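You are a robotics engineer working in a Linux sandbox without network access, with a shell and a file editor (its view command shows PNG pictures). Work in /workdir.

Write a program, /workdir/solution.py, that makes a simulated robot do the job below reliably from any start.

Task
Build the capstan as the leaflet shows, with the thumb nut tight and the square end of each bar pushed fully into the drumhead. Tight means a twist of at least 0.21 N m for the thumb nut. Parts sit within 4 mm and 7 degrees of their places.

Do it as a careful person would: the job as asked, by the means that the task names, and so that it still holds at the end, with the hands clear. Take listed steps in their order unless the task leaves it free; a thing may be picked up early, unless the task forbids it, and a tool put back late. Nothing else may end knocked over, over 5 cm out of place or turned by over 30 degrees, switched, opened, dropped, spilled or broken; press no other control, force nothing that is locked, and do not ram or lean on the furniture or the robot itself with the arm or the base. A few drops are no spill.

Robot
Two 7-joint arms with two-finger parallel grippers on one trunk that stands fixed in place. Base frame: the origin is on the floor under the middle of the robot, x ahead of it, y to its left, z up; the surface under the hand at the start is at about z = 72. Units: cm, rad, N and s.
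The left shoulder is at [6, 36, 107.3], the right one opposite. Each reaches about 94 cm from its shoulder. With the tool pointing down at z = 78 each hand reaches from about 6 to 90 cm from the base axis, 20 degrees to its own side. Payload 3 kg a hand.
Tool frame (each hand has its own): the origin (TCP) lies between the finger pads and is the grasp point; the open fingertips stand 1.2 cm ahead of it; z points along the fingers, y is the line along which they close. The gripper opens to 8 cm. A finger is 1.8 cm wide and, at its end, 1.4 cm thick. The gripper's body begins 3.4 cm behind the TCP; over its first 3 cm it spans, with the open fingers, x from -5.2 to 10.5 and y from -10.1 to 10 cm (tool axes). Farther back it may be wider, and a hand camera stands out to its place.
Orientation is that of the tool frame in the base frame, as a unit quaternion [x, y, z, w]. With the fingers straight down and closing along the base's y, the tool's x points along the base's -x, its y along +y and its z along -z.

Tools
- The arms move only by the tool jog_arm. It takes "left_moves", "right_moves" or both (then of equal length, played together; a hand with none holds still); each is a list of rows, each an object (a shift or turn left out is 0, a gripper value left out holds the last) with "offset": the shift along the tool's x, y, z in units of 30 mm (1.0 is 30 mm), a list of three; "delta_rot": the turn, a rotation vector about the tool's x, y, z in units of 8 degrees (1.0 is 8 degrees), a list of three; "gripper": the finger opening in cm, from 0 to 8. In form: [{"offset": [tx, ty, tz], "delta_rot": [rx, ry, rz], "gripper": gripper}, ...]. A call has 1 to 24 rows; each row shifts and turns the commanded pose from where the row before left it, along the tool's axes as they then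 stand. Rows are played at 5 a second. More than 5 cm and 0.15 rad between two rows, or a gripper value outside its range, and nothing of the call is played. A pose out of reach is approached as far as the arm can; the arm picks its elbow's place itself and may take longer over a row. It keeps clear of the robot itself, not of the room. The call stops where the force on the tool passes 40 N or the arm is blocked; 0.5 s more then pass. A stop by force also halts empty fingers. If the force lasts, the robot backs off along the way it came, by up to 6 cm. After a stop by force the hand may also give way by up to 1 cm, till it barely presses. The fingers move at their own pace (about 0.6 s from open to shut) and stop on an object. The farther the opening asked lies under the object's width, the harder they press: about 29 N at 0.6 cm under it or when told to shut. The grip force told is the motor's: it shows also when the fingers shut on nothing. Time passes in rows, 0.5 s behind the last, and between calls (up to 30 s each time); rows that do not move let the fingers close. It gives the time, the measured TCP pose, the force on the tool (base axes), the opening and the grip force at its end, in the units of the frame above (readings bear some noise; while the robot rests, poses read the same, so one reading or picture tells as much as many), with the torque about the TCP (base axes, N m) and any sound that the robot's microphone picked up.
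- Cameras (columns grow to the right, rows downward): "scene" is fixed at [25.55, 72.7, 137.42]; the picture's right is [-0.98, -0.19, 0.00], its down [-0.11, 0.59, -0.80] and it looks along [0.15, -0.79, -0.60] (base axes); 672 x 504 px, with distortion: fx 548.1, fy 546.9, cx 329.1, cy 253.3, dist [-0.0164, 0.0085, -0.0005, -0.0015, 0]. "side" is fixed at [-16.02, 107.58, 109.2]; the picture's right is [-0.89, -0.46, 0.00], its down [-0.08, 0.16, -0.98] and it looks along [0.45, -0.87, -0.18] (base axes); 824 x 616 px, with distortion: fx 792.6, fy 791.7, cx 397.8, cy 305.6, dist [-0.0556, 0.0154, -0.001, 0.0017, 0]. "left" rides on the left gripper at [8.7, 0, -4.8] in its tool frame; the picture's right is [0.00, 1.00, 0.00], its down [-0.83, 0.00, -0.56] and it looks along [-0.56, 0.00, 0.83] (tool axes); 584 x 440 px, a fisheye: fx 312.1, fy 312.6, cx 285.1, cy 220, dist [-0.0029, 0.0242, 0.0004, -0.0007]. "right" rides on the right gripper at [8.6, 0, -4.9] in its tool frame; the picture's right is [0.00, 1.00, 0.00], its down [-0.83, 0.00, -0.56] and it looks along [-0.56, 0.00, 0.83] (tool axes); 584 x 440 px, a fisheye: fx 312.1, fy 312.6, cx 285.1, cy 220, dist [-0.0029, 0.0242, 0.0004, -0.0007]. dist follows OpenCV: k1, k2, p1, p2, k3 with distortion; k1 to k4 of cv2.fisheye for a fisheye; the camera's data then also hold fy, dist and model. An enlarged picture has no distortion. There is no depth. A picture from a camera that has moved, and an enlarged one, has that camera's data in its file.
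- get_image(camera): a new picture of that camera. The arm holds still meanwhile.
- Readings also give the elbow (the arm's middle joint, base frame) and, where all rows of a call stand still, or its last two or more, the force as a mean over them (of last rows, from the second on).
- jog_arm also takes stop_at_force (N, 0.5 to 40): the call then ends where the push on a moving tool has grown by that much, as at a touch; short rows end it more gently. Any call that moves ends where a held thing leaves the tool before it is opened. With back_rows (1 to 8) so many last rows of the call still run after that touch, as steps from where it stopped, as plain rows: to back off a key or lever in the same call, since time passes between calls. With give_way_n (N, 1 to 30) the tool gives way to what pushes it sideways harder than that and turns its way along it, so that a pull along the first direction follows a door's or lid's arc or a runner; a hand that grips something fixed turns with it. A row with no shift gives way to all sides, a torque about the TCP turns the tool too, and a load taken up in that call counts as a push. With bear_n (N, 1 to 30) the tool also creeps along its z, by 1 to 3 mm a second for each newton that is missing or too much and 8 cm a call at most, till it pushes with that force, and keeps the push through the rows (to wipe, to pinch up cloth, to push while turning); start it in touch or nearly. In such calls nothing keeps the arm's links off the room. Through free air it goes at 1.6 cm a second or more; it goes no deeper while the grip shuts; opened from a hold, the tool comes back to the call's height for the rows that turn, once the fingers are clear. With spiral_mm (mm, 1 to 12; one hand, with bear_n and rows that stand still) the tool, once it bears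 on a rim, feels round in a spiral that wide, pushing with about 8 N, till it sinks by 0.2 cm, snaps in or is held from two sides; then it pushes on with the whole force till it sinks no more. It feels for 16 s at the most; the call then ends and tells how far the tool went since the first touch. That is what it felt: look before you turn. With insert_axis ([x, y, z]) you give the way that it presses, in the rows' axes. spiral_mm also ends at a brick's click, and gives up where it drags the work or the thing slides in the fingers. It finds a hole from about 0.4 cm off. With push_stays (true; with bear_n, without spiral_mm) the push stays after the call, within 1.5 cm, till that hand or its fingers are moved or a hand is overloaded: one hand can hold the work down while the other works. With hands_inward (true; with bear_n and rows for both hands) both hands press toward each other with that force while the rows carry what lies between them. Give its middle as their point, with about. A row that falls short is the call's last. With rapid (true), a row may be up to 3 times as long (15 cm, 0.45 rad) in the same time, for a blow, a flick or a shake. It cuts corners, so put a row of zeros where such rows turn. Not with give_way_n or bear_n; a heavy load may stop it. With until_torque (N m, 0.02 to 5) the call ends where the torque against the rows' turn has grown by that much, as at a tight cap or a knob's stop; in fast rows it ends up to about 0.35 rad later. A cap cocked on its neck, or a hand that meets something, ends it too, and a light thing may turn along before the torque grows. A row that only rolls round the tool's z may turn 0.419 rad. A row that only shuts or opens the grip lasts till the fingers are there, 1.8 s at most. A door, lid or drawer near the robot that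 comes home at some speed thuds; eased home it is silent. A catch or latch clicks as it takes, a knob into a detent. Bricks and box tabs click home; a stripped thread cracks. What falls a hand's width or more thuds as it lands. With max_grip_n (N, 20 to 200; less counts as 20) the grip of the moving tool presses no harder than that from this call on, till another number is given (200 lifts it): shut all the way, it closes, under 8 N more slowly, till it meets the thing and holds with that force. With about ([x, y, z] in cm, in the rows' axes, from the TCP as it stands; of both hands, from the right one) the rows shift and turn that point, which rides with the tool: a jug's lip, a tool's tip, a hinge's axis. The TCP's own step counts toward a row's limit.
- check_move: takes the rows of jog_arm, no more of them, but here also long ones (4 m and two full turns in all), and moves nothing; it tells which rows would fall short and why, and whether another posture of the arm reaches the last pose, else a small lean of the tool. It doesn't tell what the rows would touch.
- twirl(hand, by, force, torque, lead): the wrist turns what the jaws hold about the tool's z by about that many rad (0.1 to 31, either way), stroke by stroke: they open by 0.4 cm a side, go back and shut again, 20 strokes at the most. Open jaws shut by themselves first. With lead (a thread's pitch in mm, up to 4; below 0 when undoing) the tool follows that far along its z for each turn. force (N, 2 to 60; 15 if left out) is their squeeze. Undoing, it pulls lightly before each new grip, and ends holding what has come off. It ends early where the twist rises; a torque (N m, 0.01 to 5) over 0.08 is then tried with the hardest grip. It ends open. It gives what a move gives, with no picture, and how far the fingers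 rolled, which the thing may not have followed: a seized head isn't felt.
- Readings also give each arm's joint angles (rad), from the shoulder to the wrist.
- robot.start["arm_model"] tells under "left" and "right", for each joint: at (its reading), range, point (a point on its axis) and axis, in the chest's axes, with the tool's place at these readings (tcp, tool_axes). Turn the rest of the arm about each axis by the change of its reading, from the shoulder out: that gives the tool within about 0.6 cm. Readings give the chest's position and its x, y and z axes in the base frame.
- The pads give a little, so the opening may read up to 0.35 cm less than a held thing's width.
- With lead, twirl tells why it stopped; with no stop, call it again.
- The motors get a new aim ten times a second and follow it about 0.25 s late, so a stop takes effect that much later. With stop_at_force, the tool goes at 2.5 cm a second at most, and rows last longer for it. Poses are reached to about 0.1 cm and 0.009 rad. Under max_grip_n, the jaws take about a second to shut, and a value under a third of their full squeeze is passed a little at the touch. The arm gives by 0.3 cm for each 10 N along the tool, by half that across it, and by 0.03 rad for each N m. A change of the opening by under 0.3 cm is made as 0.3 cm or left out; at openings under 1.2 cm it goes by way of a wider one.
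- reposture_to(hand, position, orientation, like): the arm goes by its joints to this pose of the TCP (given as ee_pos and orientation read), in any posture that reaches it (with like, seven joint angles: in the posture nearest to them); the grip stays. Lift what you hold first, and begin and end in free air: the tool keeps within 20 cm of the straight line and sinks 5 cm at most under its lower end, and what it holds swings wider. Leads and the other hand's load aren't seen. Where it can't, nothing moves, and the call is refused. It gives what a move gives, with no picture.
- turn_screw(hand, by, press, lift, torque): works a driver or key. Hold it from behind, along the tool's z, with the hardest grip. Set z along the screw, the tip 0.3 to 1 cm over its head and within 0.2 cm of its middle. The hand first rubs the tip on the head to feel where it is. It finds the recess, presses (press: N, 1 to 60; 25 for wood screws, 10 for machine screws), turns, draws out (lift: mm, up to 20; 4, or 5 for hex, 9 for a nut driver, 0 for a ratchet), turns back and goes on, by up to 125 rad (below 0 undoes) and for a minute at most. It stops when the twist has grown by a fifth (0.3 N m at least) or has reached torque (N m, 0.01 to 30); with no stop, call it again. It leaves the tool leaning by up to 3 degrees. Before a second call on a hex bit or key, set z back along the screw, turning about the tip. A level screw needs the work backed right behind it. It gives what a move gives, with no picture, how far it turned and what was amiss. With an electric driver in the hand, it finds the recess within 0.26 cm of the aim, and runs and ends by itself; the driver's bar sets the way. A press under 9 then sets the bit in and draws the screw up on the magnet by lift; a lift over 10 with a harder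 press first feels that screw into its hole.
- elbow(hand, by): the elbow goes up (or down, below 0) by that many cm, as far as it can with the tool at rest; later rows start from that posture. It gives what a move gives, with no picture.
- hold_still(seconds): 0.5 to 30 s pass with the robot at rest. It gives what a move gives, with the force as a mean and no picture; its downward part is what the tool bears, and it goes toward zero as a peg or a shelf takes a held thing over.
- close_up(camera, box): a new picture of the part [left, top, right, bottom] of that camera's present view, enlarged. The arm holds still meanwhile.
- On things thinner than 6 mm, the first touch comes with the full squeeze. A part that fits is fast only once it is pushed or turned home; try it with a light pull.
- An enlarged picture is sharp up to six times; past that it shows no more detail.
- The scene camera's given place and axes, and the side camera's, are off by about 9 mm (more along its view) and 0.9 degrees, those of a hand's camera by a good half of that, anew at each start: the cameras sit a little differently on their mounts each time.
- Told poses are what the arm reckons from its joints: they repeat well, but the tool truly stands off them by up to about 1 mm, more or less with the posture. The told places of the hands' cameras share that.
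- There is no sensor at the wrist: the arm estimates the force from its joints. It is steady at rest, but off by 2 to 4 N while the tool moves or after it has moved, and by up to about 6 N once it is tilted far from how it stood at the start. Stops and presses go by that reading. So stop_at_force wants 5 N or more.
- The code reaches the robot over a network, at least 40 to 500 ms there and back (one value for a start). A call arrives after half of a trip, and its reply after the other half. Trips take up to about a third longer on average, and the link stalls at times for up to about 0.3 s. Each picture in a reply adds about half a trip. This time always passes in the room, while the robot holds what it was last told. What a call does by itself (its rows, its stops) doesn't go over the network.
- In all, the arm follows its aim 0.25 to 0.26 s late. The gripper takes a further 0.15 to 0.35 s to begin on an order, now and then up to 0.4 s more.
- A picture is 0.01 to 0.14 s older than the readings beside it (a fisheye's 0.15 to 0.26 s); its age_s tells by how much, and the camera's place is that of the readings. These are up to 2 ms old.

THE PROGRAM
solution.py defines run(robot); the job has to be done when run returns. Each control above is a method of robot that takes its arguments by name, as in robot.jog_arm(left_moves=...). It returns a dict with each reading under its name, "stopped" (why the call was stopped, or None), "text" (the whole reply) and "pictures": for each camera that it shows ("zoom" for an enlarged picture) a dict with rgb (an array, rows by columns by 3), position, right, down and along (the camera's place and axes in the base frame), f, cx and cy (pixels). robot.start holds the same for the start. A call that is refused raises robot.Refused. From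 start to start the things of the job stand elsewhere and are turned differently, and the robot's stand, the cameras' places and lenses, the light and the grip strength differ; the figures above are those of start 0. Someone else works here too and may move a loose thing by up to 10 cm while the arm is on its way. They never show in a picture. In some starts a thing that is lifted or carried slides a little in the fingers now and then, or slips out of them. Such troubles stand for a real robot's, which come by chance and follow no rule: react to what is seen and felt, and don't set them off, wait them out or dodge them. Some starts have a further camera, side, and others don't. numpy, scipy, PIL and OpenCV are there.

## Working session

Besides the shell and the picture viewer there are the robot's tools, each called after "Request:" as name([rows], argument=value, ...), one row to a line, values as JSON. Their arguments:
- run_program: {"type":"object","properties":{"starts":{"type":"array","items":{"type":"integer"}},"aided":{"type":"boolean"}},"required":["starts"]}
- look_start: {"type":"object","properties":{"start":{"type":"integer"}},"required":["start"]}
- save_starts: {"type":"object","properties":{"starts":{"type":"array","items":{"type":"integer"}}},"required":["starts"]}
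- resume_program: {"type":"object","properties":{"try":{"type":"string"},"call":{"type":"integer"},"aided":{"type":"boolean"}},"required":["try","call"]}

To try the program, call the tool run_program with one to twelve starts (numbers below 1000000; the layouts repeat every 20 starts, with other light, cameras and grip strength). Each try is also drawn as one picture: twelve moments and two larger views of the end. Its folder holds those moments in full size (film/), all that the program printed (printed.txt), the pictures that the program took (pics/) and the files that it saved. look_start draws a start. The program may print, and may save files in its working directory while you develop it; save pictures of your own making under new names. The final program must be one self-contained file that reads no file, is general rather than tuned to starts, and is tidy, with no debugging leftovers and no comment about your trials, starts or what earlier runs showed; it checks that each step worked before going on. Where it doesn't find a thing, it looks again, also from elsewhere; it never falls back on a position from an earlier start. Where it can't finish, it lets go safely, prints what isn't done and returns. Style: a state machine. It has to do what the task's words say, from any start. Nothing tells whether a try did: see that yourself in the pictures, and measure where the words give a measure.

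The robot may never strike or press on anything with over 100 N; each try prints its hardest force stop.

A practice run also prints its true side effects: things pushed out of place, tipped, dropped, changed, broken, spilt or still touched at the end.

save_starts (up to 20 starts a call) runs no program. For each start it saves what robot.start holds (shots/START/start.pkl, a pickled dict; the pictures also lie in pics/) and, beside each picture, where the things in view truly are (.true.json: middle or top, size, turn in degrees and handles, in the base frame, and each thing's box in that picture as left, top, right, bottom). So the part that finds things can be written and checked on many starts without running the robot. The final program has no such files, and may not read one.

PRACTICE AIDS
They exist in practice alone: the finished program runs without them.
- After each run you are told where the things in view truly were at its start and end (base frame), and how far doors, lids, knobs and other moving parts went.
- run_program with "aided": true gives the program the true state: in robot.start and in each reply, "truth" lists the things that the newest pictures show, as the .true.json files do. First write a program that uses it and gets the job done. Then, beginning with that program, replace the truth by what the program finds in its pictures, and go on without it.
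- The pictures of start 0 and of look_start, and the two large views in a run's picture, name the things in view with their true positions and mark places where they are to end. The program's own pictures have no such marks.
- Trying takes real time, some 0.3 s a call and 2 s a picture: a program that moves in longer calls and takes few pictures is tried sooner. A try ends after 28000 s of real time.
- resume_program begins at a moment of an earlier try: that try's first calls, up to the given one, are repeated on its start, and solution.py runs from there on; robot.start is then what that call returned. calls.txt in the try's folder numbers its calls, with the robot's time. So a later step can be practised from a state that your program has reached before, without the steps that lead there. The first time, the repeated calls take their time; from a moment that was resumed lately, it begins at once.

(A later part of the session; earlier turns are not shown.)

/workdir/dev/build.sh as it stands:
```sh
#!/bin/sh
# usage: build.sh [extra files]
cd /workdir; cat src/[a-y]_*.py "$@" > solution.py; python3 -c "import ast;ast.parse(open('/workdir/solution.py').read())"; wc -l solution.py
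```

```bash
cd /workdir; cat src/d_search.py; cat src/g_grips.py
```

```text
# ----------------------------------------------------------------------------
# Finding loose things by colour and outline
# ----------------------------------------------------------------------------

TABLE_LEVEL, MAT_LEVEL = 72.0, 72.9
CELL = 0.15

# Logarithms of red and blue over green, less those of the mat.
HUES = {"mat": (0.0, 0.0), "table": (0.17, -0.14), "deck": (0.36, -0.41), "drum": (0.6, -0.47),
        "red": (1.0, -0.25), "faint red": (0.62, -0.15), "ash": (0.35, -0.62), "brass": (0.43, -0.95)}


def hue(colours):
    logs = np.log(np.asarray(colours, float) + 2.0)
    return logs[..., ::2] - logs[..., 1:2]


def mat_hue(view):
    """The mat is the bluest wide patch before the robot."""
    spots = np.stack(np.meshgrid(np.arange(35.0, 75.0), np.arange(-30.0, 30.0), MAT_LEVEL), -1).reshape(-1, 3)
    pixels = view.project(spots)
    hues = hue(view.colours(pixels[view.shows(pixels)]))
    blueness = hues[:, 1] - hues[:, 0]
    return np.median(hues[blueness > np.percentile(blueness, 60)], axis=0)


def resting(shape, tip, yaws):
    """The shape tipped over as given, on the mat with its middle above the origin, at each of the yaws."""
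    body = Body(shape, tip)
    settled = shift(*-body.middle[:2], MAT_LEVEL - body.points[:, 2].min()) @ tip
    return [Body(shape, turn(Z, yaw) @ settled) for yaw in yaws]


class Kind:
    """A sort of thing and how it is recognised.

    hues are those that it shows, its own first, and alike are the materials that may be taken for it.
    rests are its ways to lie on a level, and leans further ones for when it has fallen onto something.
    enough is the share of its edges that shows it, and gloss the width (cells) of its highlights.
    """

    def __init__(self, name, shape, hues, alike, rests, leans=(), tries=3, enough=0.42, gloss=0):
        self.name, self.shape, self.hues, self.alike = name, shape, hues, alike
        self.tries, self.enough, self.gloss = tries, enough, gloss
        self.rests, self.leans = ([body for tip, yaws in ways for body in resting(shape, tip, yaws)] for ways in (rests, leans))
        self.radius = np.linalg.norm(self.rests[0].points - self.rests[0].middle, axis=1).max()


UPRIGHT = np.eye(4)
ALL_ROUND, TWELFTHS = range(0, 360, 15), range(0, 360, 30)
EVERY_TIP = [turn(Y, pitch) @ turn(Z, roll) for pitch in range(22, 170, 17)
             for roll in np.linspace(0, 360, 4 * round(4 * np.sin(np.radians(pitch))), endpoint=False)]

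BARRELS = Kind("barrel", BARREL, ["deck"], [], [(UPRIGHT, range(0, 90, 6))])
WHELPS = Kind("whelp", WHELP, ["red", "faint red"], ["red", "oak"],
              [(tip, ALL_ROUND) for tip in (UPRIGHT, turn(X, 90), turn(X, -90), turn(Y, -90), turn(Y, 84), turn(X, 180))],
              [(tip, ALL_ROUND) for tip in EVERY_TIP])
WHELPS.rests += resting(WHELP_IN_HOLDER, UPRIGHT, ALL_ROUND)
DRUMHEADS = Kind("drumhead", DRUMHEAD, ["drum"], ["drum", "oak"],
                 [(UPRIGHT, [0]), (turn(Y, 11), range(0, 360, 45)), (turn(X, 180), [0]), (turn(Y, 90), ALL_ROUND)],
                 [(turn(Y, pitch), TWELFTHS) for pitch in (22, 33, 45, 60, 75, 160)])
NUTS = Kind("thumb nut", NUT, ["brass", "ash"], ["brass", "ash"],
            [(UPRIGHT, [0]), (turn(X, 180), [0]), (turn(Y, 35), range(0, 360, 45)), (turn(Y, 90), TWELFTHS)],
            [(turn(Y, pitch), TWELFTHS) for pitch in (18, 55, 72, 110, 135, 160)], tries=12, enough=0.3, gloss=5)
BARS = Kind("bar", BAR, ["ash", "brass", "deck"], ["ash", "brass", "deck"], [(UPRIGHT, range(0, 360, 5))],
            [(turn(Y, pitch), range(0, 360, 6)) for pitch in (*range(-72, 0, 8), *range(8, 80, 8))])


class Plan:
    """A view laid flat on the mat, between two corners: the hue that is seen against each cell."""

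    def __init__(self, view, low, high):
        self.eye, self.low = view.eye, np.asarray(low, float)
        xs, ys = (np.arange(a, b, CELL) for a, b in zip(low, high))
        pixels = view.project(np.stack(np.meshgrid(xs, ys, MAT_LEVEL), -1)[:, :, 0])
        hues = hue(view.colours(pixels)) - view.white
        self.seen = view.shows(pixels)
        self.hues = np.argmin([np.sum((hues - value) ** 2, -1) for value in HUES.values()], axis=0)

    def mask(self, names):
        return self.seen & np.isin(self.hues, [list(HUES).index(name) for name in names])

    def cells(self, points):
        drop = np.maximum(self.eye[2] - points[..., 2:], 0.5)
        flat = self.eye[:2] + (points[..., :2] - self.eye[:2]) * (self.eye[2] - MAT_LEVEL) / drop
        return (flat - self.low) / CELL

    def point(self, cell, z):
        flat = self.low + CELL * np.asarray(cell)
        return np.r_[self.eye[:2] + (flat - self.eye[:2]) * (self.eye[2] - z) / (self.eye[2] - MAT_LEVEL), z]

    def draw(self, body, hues=None, corner=(0, 0), size=None):
        """The cells in which the body shows one of the hues, or shows at all."""
        canvas = np.zeros(self.seen.shape if size is None else size, np.uint8)
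        for solid in sorted(body.shape, key=lambda solid: body.pose[2, :3] @ solid.middle):
            outline = cv2.convexHull(np.int32(8 * (self.cells(carry(body.pose, solid.points)) - corner)))
            cv2.fillConvexPoly(canvas, outline, int(hues is None or solid.material in hues), shift=3)
        return canvas


def disc(cells):
    return cv2.getStructuringElement(cv2.MORPH_ELLIPSE, (2 * cells + 1,) * 2)


def grown(mask, cells):
    return cv2.dilate(np.uint8(mask), disc(cells))


def evidence_of(plan, kind, known):
    """For each cell 1 where it shows the kind's hue, -1 where it shows another and 0 where it tells nothing."""
    behind, alike, tall = np.zeros((3, *plan.seen.shape), np.uint8)
    for body in known:
        behind |= plan.draw(body)
        alike |= plan.draw(body, kind.alike)
        tall |= plan.draw(Body([solid for solid in body.shape if carry(body.pose, solid.middle)[2] > MAT_LEVEL + DISC_TOP], body.pose))
    mask = np.where(grown(behind, 3), plan.mask(kind.hues[:1]), plan.mask(kind.hues)) & (grown(alike, 3) == 0)
    mask = cv2.morphologyEx(np.uint8(mask), cv2.MORPH_OPEN, np.ones((2, 2)))
    mask = cv2.morphologyEx(mask, cv2.MORPH_CLOSE, disc(kind.gloss))
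    unsure = ~plan.seen | (grown(alike | tall, 3) > 0)
    return np.float32(np.where(mask, 1, np.where(unsure, 0, -1)))


def slide(plan, kind, evidence, body, reach):
    """Slide a body by up to reach to where it best covers the evidence: score, share covered and the body there."""
    cells, margin = plan.cells(body.points), int(reach / CELL)
    corner = np.floor(cells.min(0)).astype(int) - 3
    size = np.ceil(cells.max(0)).astype(int) + 4 - corner
    inside = plan.draw(body, kind.hues, corner, size[::-1])
    window = cv2.warpAffine(evidence, np.c_[np.eye(2), margin - corner], (size + 2 * margin).tolist(), flags=cv2.INTER_NEAREST)
    scores = (cv2.matchTemplate(window, np.float32(inside), cv2.TM_CCORR)
              - cv2.matchTemplate(np.maximum(window, 0), np.float32(grown(inside, 2) - inside), cv2.TM_CCORR) / 2)
    _, score, _, place = cv2.minMaxLoc(scores)
    middle = body.middle
    moved = plan.point(plan.cells(middle) + place - margin, middle[2])
    return score, score / max(inside.sum(), 1), Body(body.shape, pose(moved - middle) @ body.pose)


def spot(plan, kind, known=()):
    """Roughly where things of a kind are on the plan. Wooden patches that run off it are the floor."""
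    evidence = evidence_of(plan, kind, known)
    labels, _ = ndimage.label(plan.mask(["deck", "ash", "brass"]))
    rim = np.r_[labels[0], labels[-1], labels[:, 0], labels[:, -1]]
    mask = (evidence > 0) & ~np.isin(labels, rim[rim > 0])
    smallest = max(0.5, 0.06 * kind.radius**2) / CELL**2
    things = []
    for _ in range(20):
        labels, count = ndimage.label(grown(mask, 1))
        areas = ndimage.sum(mask, labels, np.arange(1, count + 1))
        if count == 0 or areas.max() < smallest:
            break
        blob = mask & (labels == 1 + np.argmax(areas))
        cells = np.argwhere(blob)[:, ::-1]
        reach = 0.5 + CELL * np.abs(cells - cells.mean(0)).max()
        bodies = (Body(rest.shape, shift(*plan.point(cells.mean(0), rest.middle[2])[:2]) @ rest.pose) for rest in kind.rests)
        own = np.minimum(evidence, blob)
        _, covered, best = max((slide(plan, kind, own, body, reach) for body in bodies), key=lambda match: match[0])
        explained = grown(plan.draw(best), 2) > 0
        if covered < 0.3 or not (explained & blob).any():
            mask &= ~blob
        else:
            mask &= ~explained
            evidence[explained] = 0
            things.append(best)
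    return things


def crossing(eyes, points):
    """Where lines of sight through the points come nearest to each other, and by how much they miss."""
    across = [np.eye(3) - np.outer(ray, ray) for ray in unit(np.subtract(points, eyes))]
    nearest = np.linalg.solve(sum(across) + 1e-4 * np.eye(3), sum(a @ point + 1e-4 * point / len(points) for a, point in zip(across, points)))
    return nearest, max(np.linalg.norm(a @ (nearest - point)) for a, point in zip(across, points))


def guess_poses(views, kind, rests, rough, known, reach=2.5):
    """The poses near a rough one that best explain the outlines in all the views, the likeliest first."""
    near = shift(*rough.middle[:2], max(0.0, rough.points[:, 2].min() - MAT_LEVEL))
    centres = [view.on_level(view.project(rough.middle), MAT_LEVEL)[:2] for view in views]
    plans = [Plan(view, centre - 15, centre + 15) for view, centre in zip(views, centres)]
    evidences = [evidence_of(plan, kind, known) for plan in plans]
    matches = []
    for rest in rests:
        body = Body(rest.shape, near @ rest.pose)
        scores, covers, slid = zip(*(slide(plan, kind, evidence, body, reach) for plan, evidence in zip(plans, evidences)))
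        middle, miss = crossing([view.eye for view in views], [each.middle for each in slid])
        if np.mean(covers) > 0.25 and TABLE_LEVEL - MAT_LEVEL - 0.7 < middle[2] - rest.middle[2] < near[2, 3] + 4.5:
            matches.append((sum(scores) / (1 + miss), Body(rest.shape, pose(middle - body.middle) @ body.pose)))
    matches.sort(key=lambda match: -match[0])
    guesses = []
    for score, body in matches:
        if score < 0.5 * matches[0][0] or len(guesses) == 24:
            break
        alike = [guess for guess in guesses if guess.shape is body.shape and np.allclose(guess.pose[2, :3], body.pose[2, :3])]
        if len(alike) < kind.tries and all(turn_between(body.pose, guess.pose) > 25 for guess in alike):
            guesses.append(body)
    return guesses


def locate(views, kind, rough, known, others):
    """The thing of a kind near a rough pose, fitted to its edges, and the share of them that was found."""
    if clearance(rough, known, 4.0) < 4.0:
        rough = next(iter(guess_poses(views, kind, kind.rests, rough, known, 5.5)), rough)
    best, share, body = 0.0, 0.0, None
    for rests, trust in ((kind.rests, 1.0), (kind.leans, 0.8)):
        for guess in guess_poses(views, kind, rests, rough, known) if share < 1.6 * kind.enough else ():
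            found = fit(views, guess, others, (0.4, 0.4, 0.4, 8, 8, 8), 0.6, pivot=pose(guess.middle))
            worth = trust * found**3 * sum(len(expected_edges(view, guess, others)[0]) for view in views)
            if worth > best:
                best, share, body = worth, found, guess
    for level in (TABLE_LEVEL, MAT_LEVEL) if body else ():
        gap = body.points[:, 2].min() - level
        if abs(gap) < 0.35:
            body.pose = shift(z=-gap) @ body.pose
    return share, body


# ----------------------------------------------------------------------------
# Ways to hold the parts
# ----------------------------------------------------------------------------

class Grip:
    """The tool's pose in the part's frame, the width between the pads and how little the grip is liked."""

    def __init__(self, tool, width, cost=0.0):
        self.tool, self.width, self.cost = tool, width, cost
        self.opening = min(width + 1.4, 8.0)


HOVER = 2.2

# Grips with which a part can be put in its place.
FITTING_GRIPS = {
    WHELPS: [Grip(stance((1.17, 0, WHELP_HEIGHT), 180, -6), 0.8)],
    DRUMHEADS: [Grip(stance((0, 0, DRUM_TOP + 1.4 + abs(tilt) / 140), yaw, tilt), 4.2, abs(tilt) / 15)
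                for yaw in range(0, 360, 30) for tilt in (0, 15, -15)],
    NUTS: [Grip(stance((0, 0, 1.4), yaw), 2.72, abs(wrap(yaw - 15, 30)) / 50) for yaw in np.arange(0, 360, 7.5)],
    BARS: [Grip(stance((3.9, 0, height), 180, tilt), 0.8, cost)
           for height, tilt, cost in ((0.37, 0, 0.0), (0.92, 0, 0.3), (0.7, 8, 0.6), (1.0, 8, 0.8))],
}

# The drumhead is wider than the fingers open; upside down, it is held by a fingertip's corner in each of two bar holes.
RIM_GRIPS = [Grip(turn(Z, yaw) @ shift(out, 0, depth) @ turn(Y, -tilt) @ turn(Z, spin), 6.9, 0.5)
             for yaw in SIXTHS for tilt, out, depth in ((20, 3.32, 0.69), (33, 3.42, 0.88), (46, 3.46, 1.05)) for spin in (0, 180)]

# Where a part can be pinched however it lies: a point, the line along which the fingers close, and the width.
PINCHES = {
    WHELPS: [((0.84, 0, 5.3), X, 1.67), ((1.07, 0, 0.7), X, 2.15), ((0.85, 0, 2.9), Z, WHELP_HEIGHT),
             *(((0.85, 0, z), Y, 0.8) for z in (5.1, 2.9, 0.8))],
    DRUMHEADS: [((0, 0, 2.9), turn(Z, yaw)[:3, 0], 4.2) for yaw in range(0, 180, 30)],
    NUTS: [((0, 0, NUT_HEIGHT / 2), Z, NUT_HEIGHT), *(((0, 0, 0.83), turn(Z, yaw)[:3, 0], 2.72) for yaw in range(0, 180, 15))],
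    BARS: [((x, 0, 0), Y, width) for x, width in ((1.0, 0.8), (3.3, 0.8), (5.5, 0.76), (7.5, 0.72), (9.4, 0.69))],
}

# How far the tool may stand beside and above such a point, the surest first.
SEATS = ((0, 0.5), (0, 0.75), (0.2, 0.5), (-0.2, 0.5), (0, 0.95), (0.4, 0.6), (-0.4, 0.6), (0, 1.08), (0.65, 0.6), (-0.65, 0.6))

# The ways to put a part down: first those from which it can be fitted, then those halfway there.
STANDINGS = {
    WHELPS: [[UPRIGHT], [turn(X, 90), turn(X, -90)]],
    DRUMHEADS: [[UPRIGHT], [turn(Y, 90) @ turn(Z, roll) for roll in TWELFTHS]],
    NUTS: [[UPRIGHT], [turn(Y, 90) @ turn(Z, roll) for roll in ALL_ROUND], [turn(X, 180)]],
    BARS: [[turn(X, roll) for roll in range(0, 360, 90)]],
}
STEEPEST, HIGHEST_DROP = 82, 0.9


class Take:
    """A hand and its grip on a part, and how awkward that is.

    exit is the shift that leads out into the open from there. With a stroke, the part is pushed and not held.
    """

    def __init__(self, cost, hand, grip, stroke=None):
        self.cost, self.hand, self.grip, self.stroke, self.exit = cost, hand, grip, stroke, None


def upward(tool):
    """The steepest way up that doesn't go across the pads."""
    return unit(Z - tool[2, 1] * tool[:3, 1])


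def room_for(hand, bench, tool, opening, others):
    """The least gap round the gripper at a pose and an opening."""
    lowest = hand.lowest(tool, opening)
    if lowest < TABLE_LEVEL + 0.1:
        return 0.0
    return hand.room(tool, opening, others if lowest > MAT_LEVEL + 0.1 else [*others, bench.mat])


def hindrance(hand, bench, tool, opening, others):
    """How awkward it is to stand at a pose with the fingers at an opening."""
    others = [*others, bench.easel]
    room = room_for(hand, bench, tool, opening, others) if angle_between(tool[:3, 2], -Z) < STEEPEST else 0.0
    if room < 0.05:
        return OUT_OF_REACH
    shunned = sum(np.linalg.norm((tool - failed)[:3, 3]) < 1.0 and turn_between(tool, failed) < 15 for failed in bench.failures)
    return 1 - room + 2 * shunned + hand.arm.strain(tool, others) + hand.reluctance(tool)


def loose_grips(hand, bench, kind, part, others):
    """Grips on a part as it lies, each as deep as there is room for."""
    if kind is DRUMHEADS and part.pose[2, 2] < -0.5:
        return RIM_GRIPS
    grips = []
    for point, axis, width in PINCHES[kind]:
        across = part.pose[:3, :3] @ axis
        for side in (across, -across) if abs(across[2]) < 0.75 else ():
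            down = side[2] * side - Z
            level = frame(carry(part.pose, point), down, np.cross(side, down))
            for tilt in (0, -10, -20, -28, -35, 20, 35, 48):
                for slide, lift in SEATS:
                    tool = level @ shift(slide, 0, -lift) @ turn(Y, tilt)
                    cost = (0.3 + abs(tilt) / 60 + 0.3 * lift + abs(slide) / 2 + abs(side[2])
                            + 0.05 * np.linalg.norm(tool[:3, 3] - part.middle))
                    grip = Grip(inverse(part.pose) @ tool, width, cost)
                    if room_for(hand, bench, tool, grip.opening - 0.15, [part, *others]) > 0.05:
                        grips.append(grip)
                        break
    return grips


def find_exit(take, bench, part, others):
    """See whether the hand can come and go straight down and up, along the tool or from outside the capstan."""
    hand, tool = take.hand, part.pose @ take.grip.tool
    lift = HOVER * upward(tool)
    others = [other for other in others if other.points[:, 2].max() > part.points[:, 2].min() + HOVER - 0.3]
    apart = [other for other in others if take.grip.width and clearance(part, [other]) > -0.15]
    for way in (0 * Z, -10 * tool[:3, 2], 12 * unit((part.middle - bench.barrel.position) * (1, 1, 0))):
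        path = [pose(lift + step) for step in np.r_[np.linspace(0 * Z, way, 16 if way.any() else 0), np.linspace(way, way + 12 * Z, 16)]]
        if (all(hand.room(step @ tool, take.grip.opening, others) > 0.2 for step in path[::3])
                and all(clearance(Body(part.shape, step @ part.pose), apart) > -0.05 for step in path)
                and hand.arm.strain(pose(lift + way) @ tool, others) < OUT_OF_REACH):
            take.exit = way
            return True
    return False


def feasible(takes, bench, part, others):
    """The takes that have a way in and out, the least awkward first."""
    takes = sorted((take for take in takes if take.cost < OUT_OF_REACH), key=lambda take: take.cost)
    return (take for take in takes if find_exit(take, bench, part, others))


def easiest_turn(hand, seat, place, hold):
    """Of the yaws that a part may have in its place, the one that points the tool away from the shoulder."""
    bearing = hand.arm.bearing(seat[:3, 3])
    return min(place.turns, key=lambda yaw: abs(wrap(yaw_of(seat @ turn(Z, yaw) @ inverse(hold)) - bearing)))


def fitting_strain(hand, bench, place, grip):
    """How awkward it is to bring a part to its place in that grip."""
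    seat = bench.seat(place) @ shift(HOLE_DEPTH + 0.6 if place.kind is BARS else 0)
    return hand.arm.strain(seat @ turn(Z, easiest_turn(hand, seat, place, inverse(grip.tool))) @ grip.tool)


def best_fitting(hands, bench, place, part, others):
    """The best take to put a part straight in its place; None if there is none."""
    takes = []
    for hand in hands if place.kind is not NUTS or angle_between(part.pose[:3, 2], Z) < 10 else ():
        for grip in FITTING_GRIPS[place.kind]:
            tool = part.pose @ grip.tool
            cost = grip.cost + hindrance(hand, bench, tool, grip.opening, others) if tool[2, 2] < -0.6 else OUT_OF_REACH
            if cost < OUT_OF_REACH:
                cost += abs(wrap(yaw_of(tool) - hand.arm.bearing(part.position))) / 400 + hand.arm.stretch(tool) / 200
                takes.append(Take(cost + fitting_strain(hand, bench, place, grip), hand, grip))
    return next(feasible(takes, bench, part, others), None)


def free_spots(bench, kind, others):
    """Three points on the mat with room for a part and the fingers, the handiest first."""
    margin = kind.radius + 1.5
    spots = np.stack(np.meshgrid(*(np.arange(a + margin, b - margin) for a, b in zip(*bench.bounds))), -1).reshape(-1, 2)
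    taken = [carry(body.pose, solid.wire)[:, :2] for body in others for solid in body.shape]
    room = cKDTree(np.concatenate([bench.clutter, *taken])).query(spots)[0] - kind.radius
    worth = (np.minimum(room, 4.0) - 0.05 * np.linalg.norm(spots - (47, 0), axis=1)
             + 0.1 * np.minimum(np.linalg.norm(spots - bench.barrel.position[:2], axis=1), 22))
    chosen = []
    while len(chosen) < 3 and (not chosen or room[np.argmax(worth)] > 1.5):
        chosen.append(spots[np.argmax(worth)])
        worth -= 10 * (np.linalg.norm(spots - chosen[-1], axis=1) < 10)
    return chosen


class Parking:
    """The ways to put a part down on a free spot, so that it can be taken better from there."""

    def __init__(self, hands, bench, place, part, others):
        self.hands, self.bench, self.place, self.others = hands, bench, place, others
        self.stages = [*STANDINGS[place.kind], [pose(rotation=part.pose[:3, :3])]]
        self.spots = free_spots(bench, place.kind, others)
        self.known = {}

    def sequel(self, stage, tip, rest):
        """How awkward it is to go on with the part from a rest: to fit it, or to take it on to an earlier stage."""
        kind, bench = self.place.kind, self.bench
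        if stage == 0:
            yaw = round(heading(rest[:3, 0])) if len(self.place.turns) == 1 else 0
            key = (*Body(kind.shape, rest).middle[:2].round(), yaw)
                part = Body(kind.shape, shift(*key[:2]) @ resting(kind.shape, UPRIGHT, [yaw])[0].pose)
                take = best_fitting(self.hands, bench, self.place, part, self.others)
                self.known[key] = take.cost if take else OUT_OF_REACH
            return min(self.known[key], 10.0)
        key = tip.round(1).tobytes()
            grips = sorted(loose_grips(self.hands[0], bench, kind, Body(kind.shape, rest), []), key=lambda grip: grip.cost)
            self.known[key] = [grip for earlier in range(stage) for grip in grips if self.tips(grip, earlier)][:2]
        return min([10.0, *(hindrance(hand, bench, rest @ grip.tool, grip.opening, self.others)
                            for grip in self.known[key] for hand in self.hands)])

    def tips(self, grip, stage):
        """The standings of a stage that a grip allows, each as let go and as settled; a nut that leans a little rights itself."""
        kind, tips = self.place.kind, []
        flattest, most_lean = (45, 26) if stage == 0 else (54, 11)
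        for tip in self.stages[stage]:
            tool = tip @ grip.tool
            tilt = angle_between(tool[:3, 2], -Z)
            lean = max(0.0, tilt - flattest) if kind is NUTS else 0.0
            leaning = turn(unit(np.cross(tool[:3, 2], -Z)), lean) @ tip
            if tilt < STEEPEST and lean < most_lean:
                if self.drop(self.hands[0], grip, resting(kind.shape, leaning, [0])[0].pose) < HIGHEST_DROP:
                    tips.append((tilt, leaning, tip))
        return [tip[1:] for tip in sorted(tips, key=lambda tip: tip[0])[:2]]

    @staticmethod
    def drop(hand, grip, rest):
        """How far above its rest a part must be let go to keep the gripper off the mat."""
        return max(0.0, MAT_LEVEL + 0.12 - hand.lowest(rest @ grip.tool, grip.opening))

    def best(self, hand, grip, stage):
        """(cost, pose of the part) for the best way to put it down at a stage."""
        best, shape = (OUT_OF_REACH, None), self.place.kind.shape
        for rank, spot in enumerate(self.spots):
            for leaning, tip in self.tips(grip, stage):
                for body, settled in zip(resting(shape, leaning, TWELFTHS), resting(shape, tip, TWELFTHS)):
                    rest = shift(*spot) @ body.pose
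                    drop = self.drop(hand, grip, rest)
                    if rank + 2 * drop < best[0]:
                        raised = shift(z=drop) @ rest
                        cost = rank + 2 * drop + (angle_between((rest @ grip.tool)[:3, 2], -Z) / 75) ** 2
                        cost += hindrance(hand, self.bench, raised @ grip.tool, grip.opening, self.others)
                        if cost < best[0]:
                            cost += self.sequel(stage, tip, shift(*spot) @ settled.pose)
                            best = min(best, (cost, raised), key=lambda way: way[0])
        return best


def best_move(hands, bench, place, part, others):
    """(take, rest) to put a part down nearer to how it can be taken for fitting; None if there is no way."""
    kind = place.kind
    parking = Parking(hands, bench, place, part, [*others, part])
    grips = FITTING_GRIPS[kind] + loose_grips(hands[0], bench, kind, part, others)
    moves = []
    for stage in range(len(parking.stages)):
        takes = (Take(grip.cost + hindrance(hand, bench, part.pose @ grip.tool, grip.opening, others), hand, grip)
                 for grip in grips if parking.tips(grip, stage) for hand in hands)
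        best, move = OUT_OF_REACH, None
        for count, take in enumerate(feasible(takes, bench, part, others)):
            if take.cost > best or count > (6 if move else 25):
                break
            cost, rest = parking.best(take.hand, take.grip, stage)
            if take.cost + cost < best:
                best, move = take.cost + cost, (take, rest)
        moves.append((best, move))
        if best < 10:
            break
    return min(moves, key=lambda way: way[0])[1]


def best_rest(hands, hand, bench, place):
    """The best pose in which to put down the part that a hand holds."""
    parking = Parking(hands, bench, place, hand.held, bench.things())
    for stage in range(len(parking.stages)):
        _, rest = parking.best(hand, Grip(inverse(hand.load.pose), hand.grip.width), stage)
        if rest is not None:
            return rest
    raise Trouble(f"there is no room to put the {place.kind.name} down")


def best_nudge(hands, bench, part, others):
    """The best take to push a part that cannot be pinched out into the open; None if there is no way."""
    wire = carry(part.pose, np.concatenate([solid.wire for solid in part.shape]))
    floor = wire[:, 2].min()
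    around = others if floor > MAT_LEVEL - 0.4 else [*others, bench.mat]
    tightest = min(0.2, clearance(part, around) - 0.12)
    low, high = bench.bounds

    def openness(stroke):
        moved = Body(part.shape, pose(stroke) @ part.pose)
        room = clearance(moved, around, 2.5)
        astray = np.max(np.r_[low + 2 - moved.middle[:2], moved.middle[:2] + 2 - high, 0])
        far = min(np.linalg.norm((moved.middle - bench.barrel.position)[:2]), 18)
        return far + 2 * room - 1.5 * astray if room > tightest else -OUT_OF_REACH

    takes = []
    for yaw in heading(bench.barrel.pose[:3, 0]) + np.arange(0, 360, 30):
        way, side = turn(Z, yaw)[:3, :2].T
        gains = np.array([openness(length * way) for length in range(1, 9)]) - openness(0 * way)
        gains = gains * np.cumprod(gains > -OUT_OF_REACH / 2)
        for aside in (0, 0.6, -0.6, 2.5, -2.5, 4.6, -4.6) if gains.max() > 1.5 else ():
            near = wire[np.abs((wire - part.middle) @ side - aside) < 0.7]
            for spin, tilt in product(range(0, 360, 90), (0, 25, -25, 45)) if len(near) else ():
                fingers = Body(finger_shape(1.4), stance((0, 0, 0), yaw + spin, tilt)).points
                tips = fingers[fingers[:, 2] < fingers[:, 2].min() + np.ptp(wire[:, 2])]
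                behind = np.min((near - part.middle) @ way) - np.max(tips @ way) - 0.35
                start = part.middle + aside * side + behind * way
                tool = stance((*start[:2], floor + 0.25 - fingers[:, 2].min()), yaw + spin, tilt)
                stroke = (2 + np.argmax(gains)) * way
                grip = Grip(inverse(part.pose) @ tool, 0.0, abs(tilt) / 60 + abs(aside) / 3 + 20 / gains.max())
                if all(room_for(hands[0], bench, pose(share * stroke) @ tool, grip.opening, others) > 0.1 for share in (0, 1, 0.5, 0.25, 0.75)):
                    for hand in hands:
                        takes.append(Take(grip.cost + max(hindrance(hand, bench, end, grip.opening, others)
                                                          for end in (tool, pose(stroke) @ tool)), hand, grip, stroke))
    return next(feasible(takes, bench, part, others), None)


def sits_well(hand, bench, place, tool):
    """Whether the hand can put its part home with the tool at that pose; the nut must also turn true."""
    off = untwist(hand.grip.tool @ hand.load.pose)
    if place.kind is NUTS and (np.hypot(*off[:2]) > 0.15 or abs(off[2]) > 0.2 or np.hypot(*off[3:5]) > 0.07):
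        return False
    return (hand.grip in FITTING_GRIPS[place.kind] and hand.room(tool, hand.opening, bench.built()) > 0.03
            and hand.arm.strain(tool) < OUT_OF_REACH)
```

```bash
cd /workdir; dev/build.sh; cp solution.py dev/final_060.py; md5sum solution.py; grep -n "open(\|pickle\|print(" solution.py; python3 -m pyflakes solution.py 2>/dev/null | head
```

```text
2142 solution.py
7ce7421628be3b73ab101ad4bf27739c  solution.py
1619:                print(f"{state.name}: {trouble}")
2130:                print(f"GIVE_UP: {trouble}")
2132:        print("Not done:", ", ".join(place.name for place in places if not place.filled or place is self.place))
```

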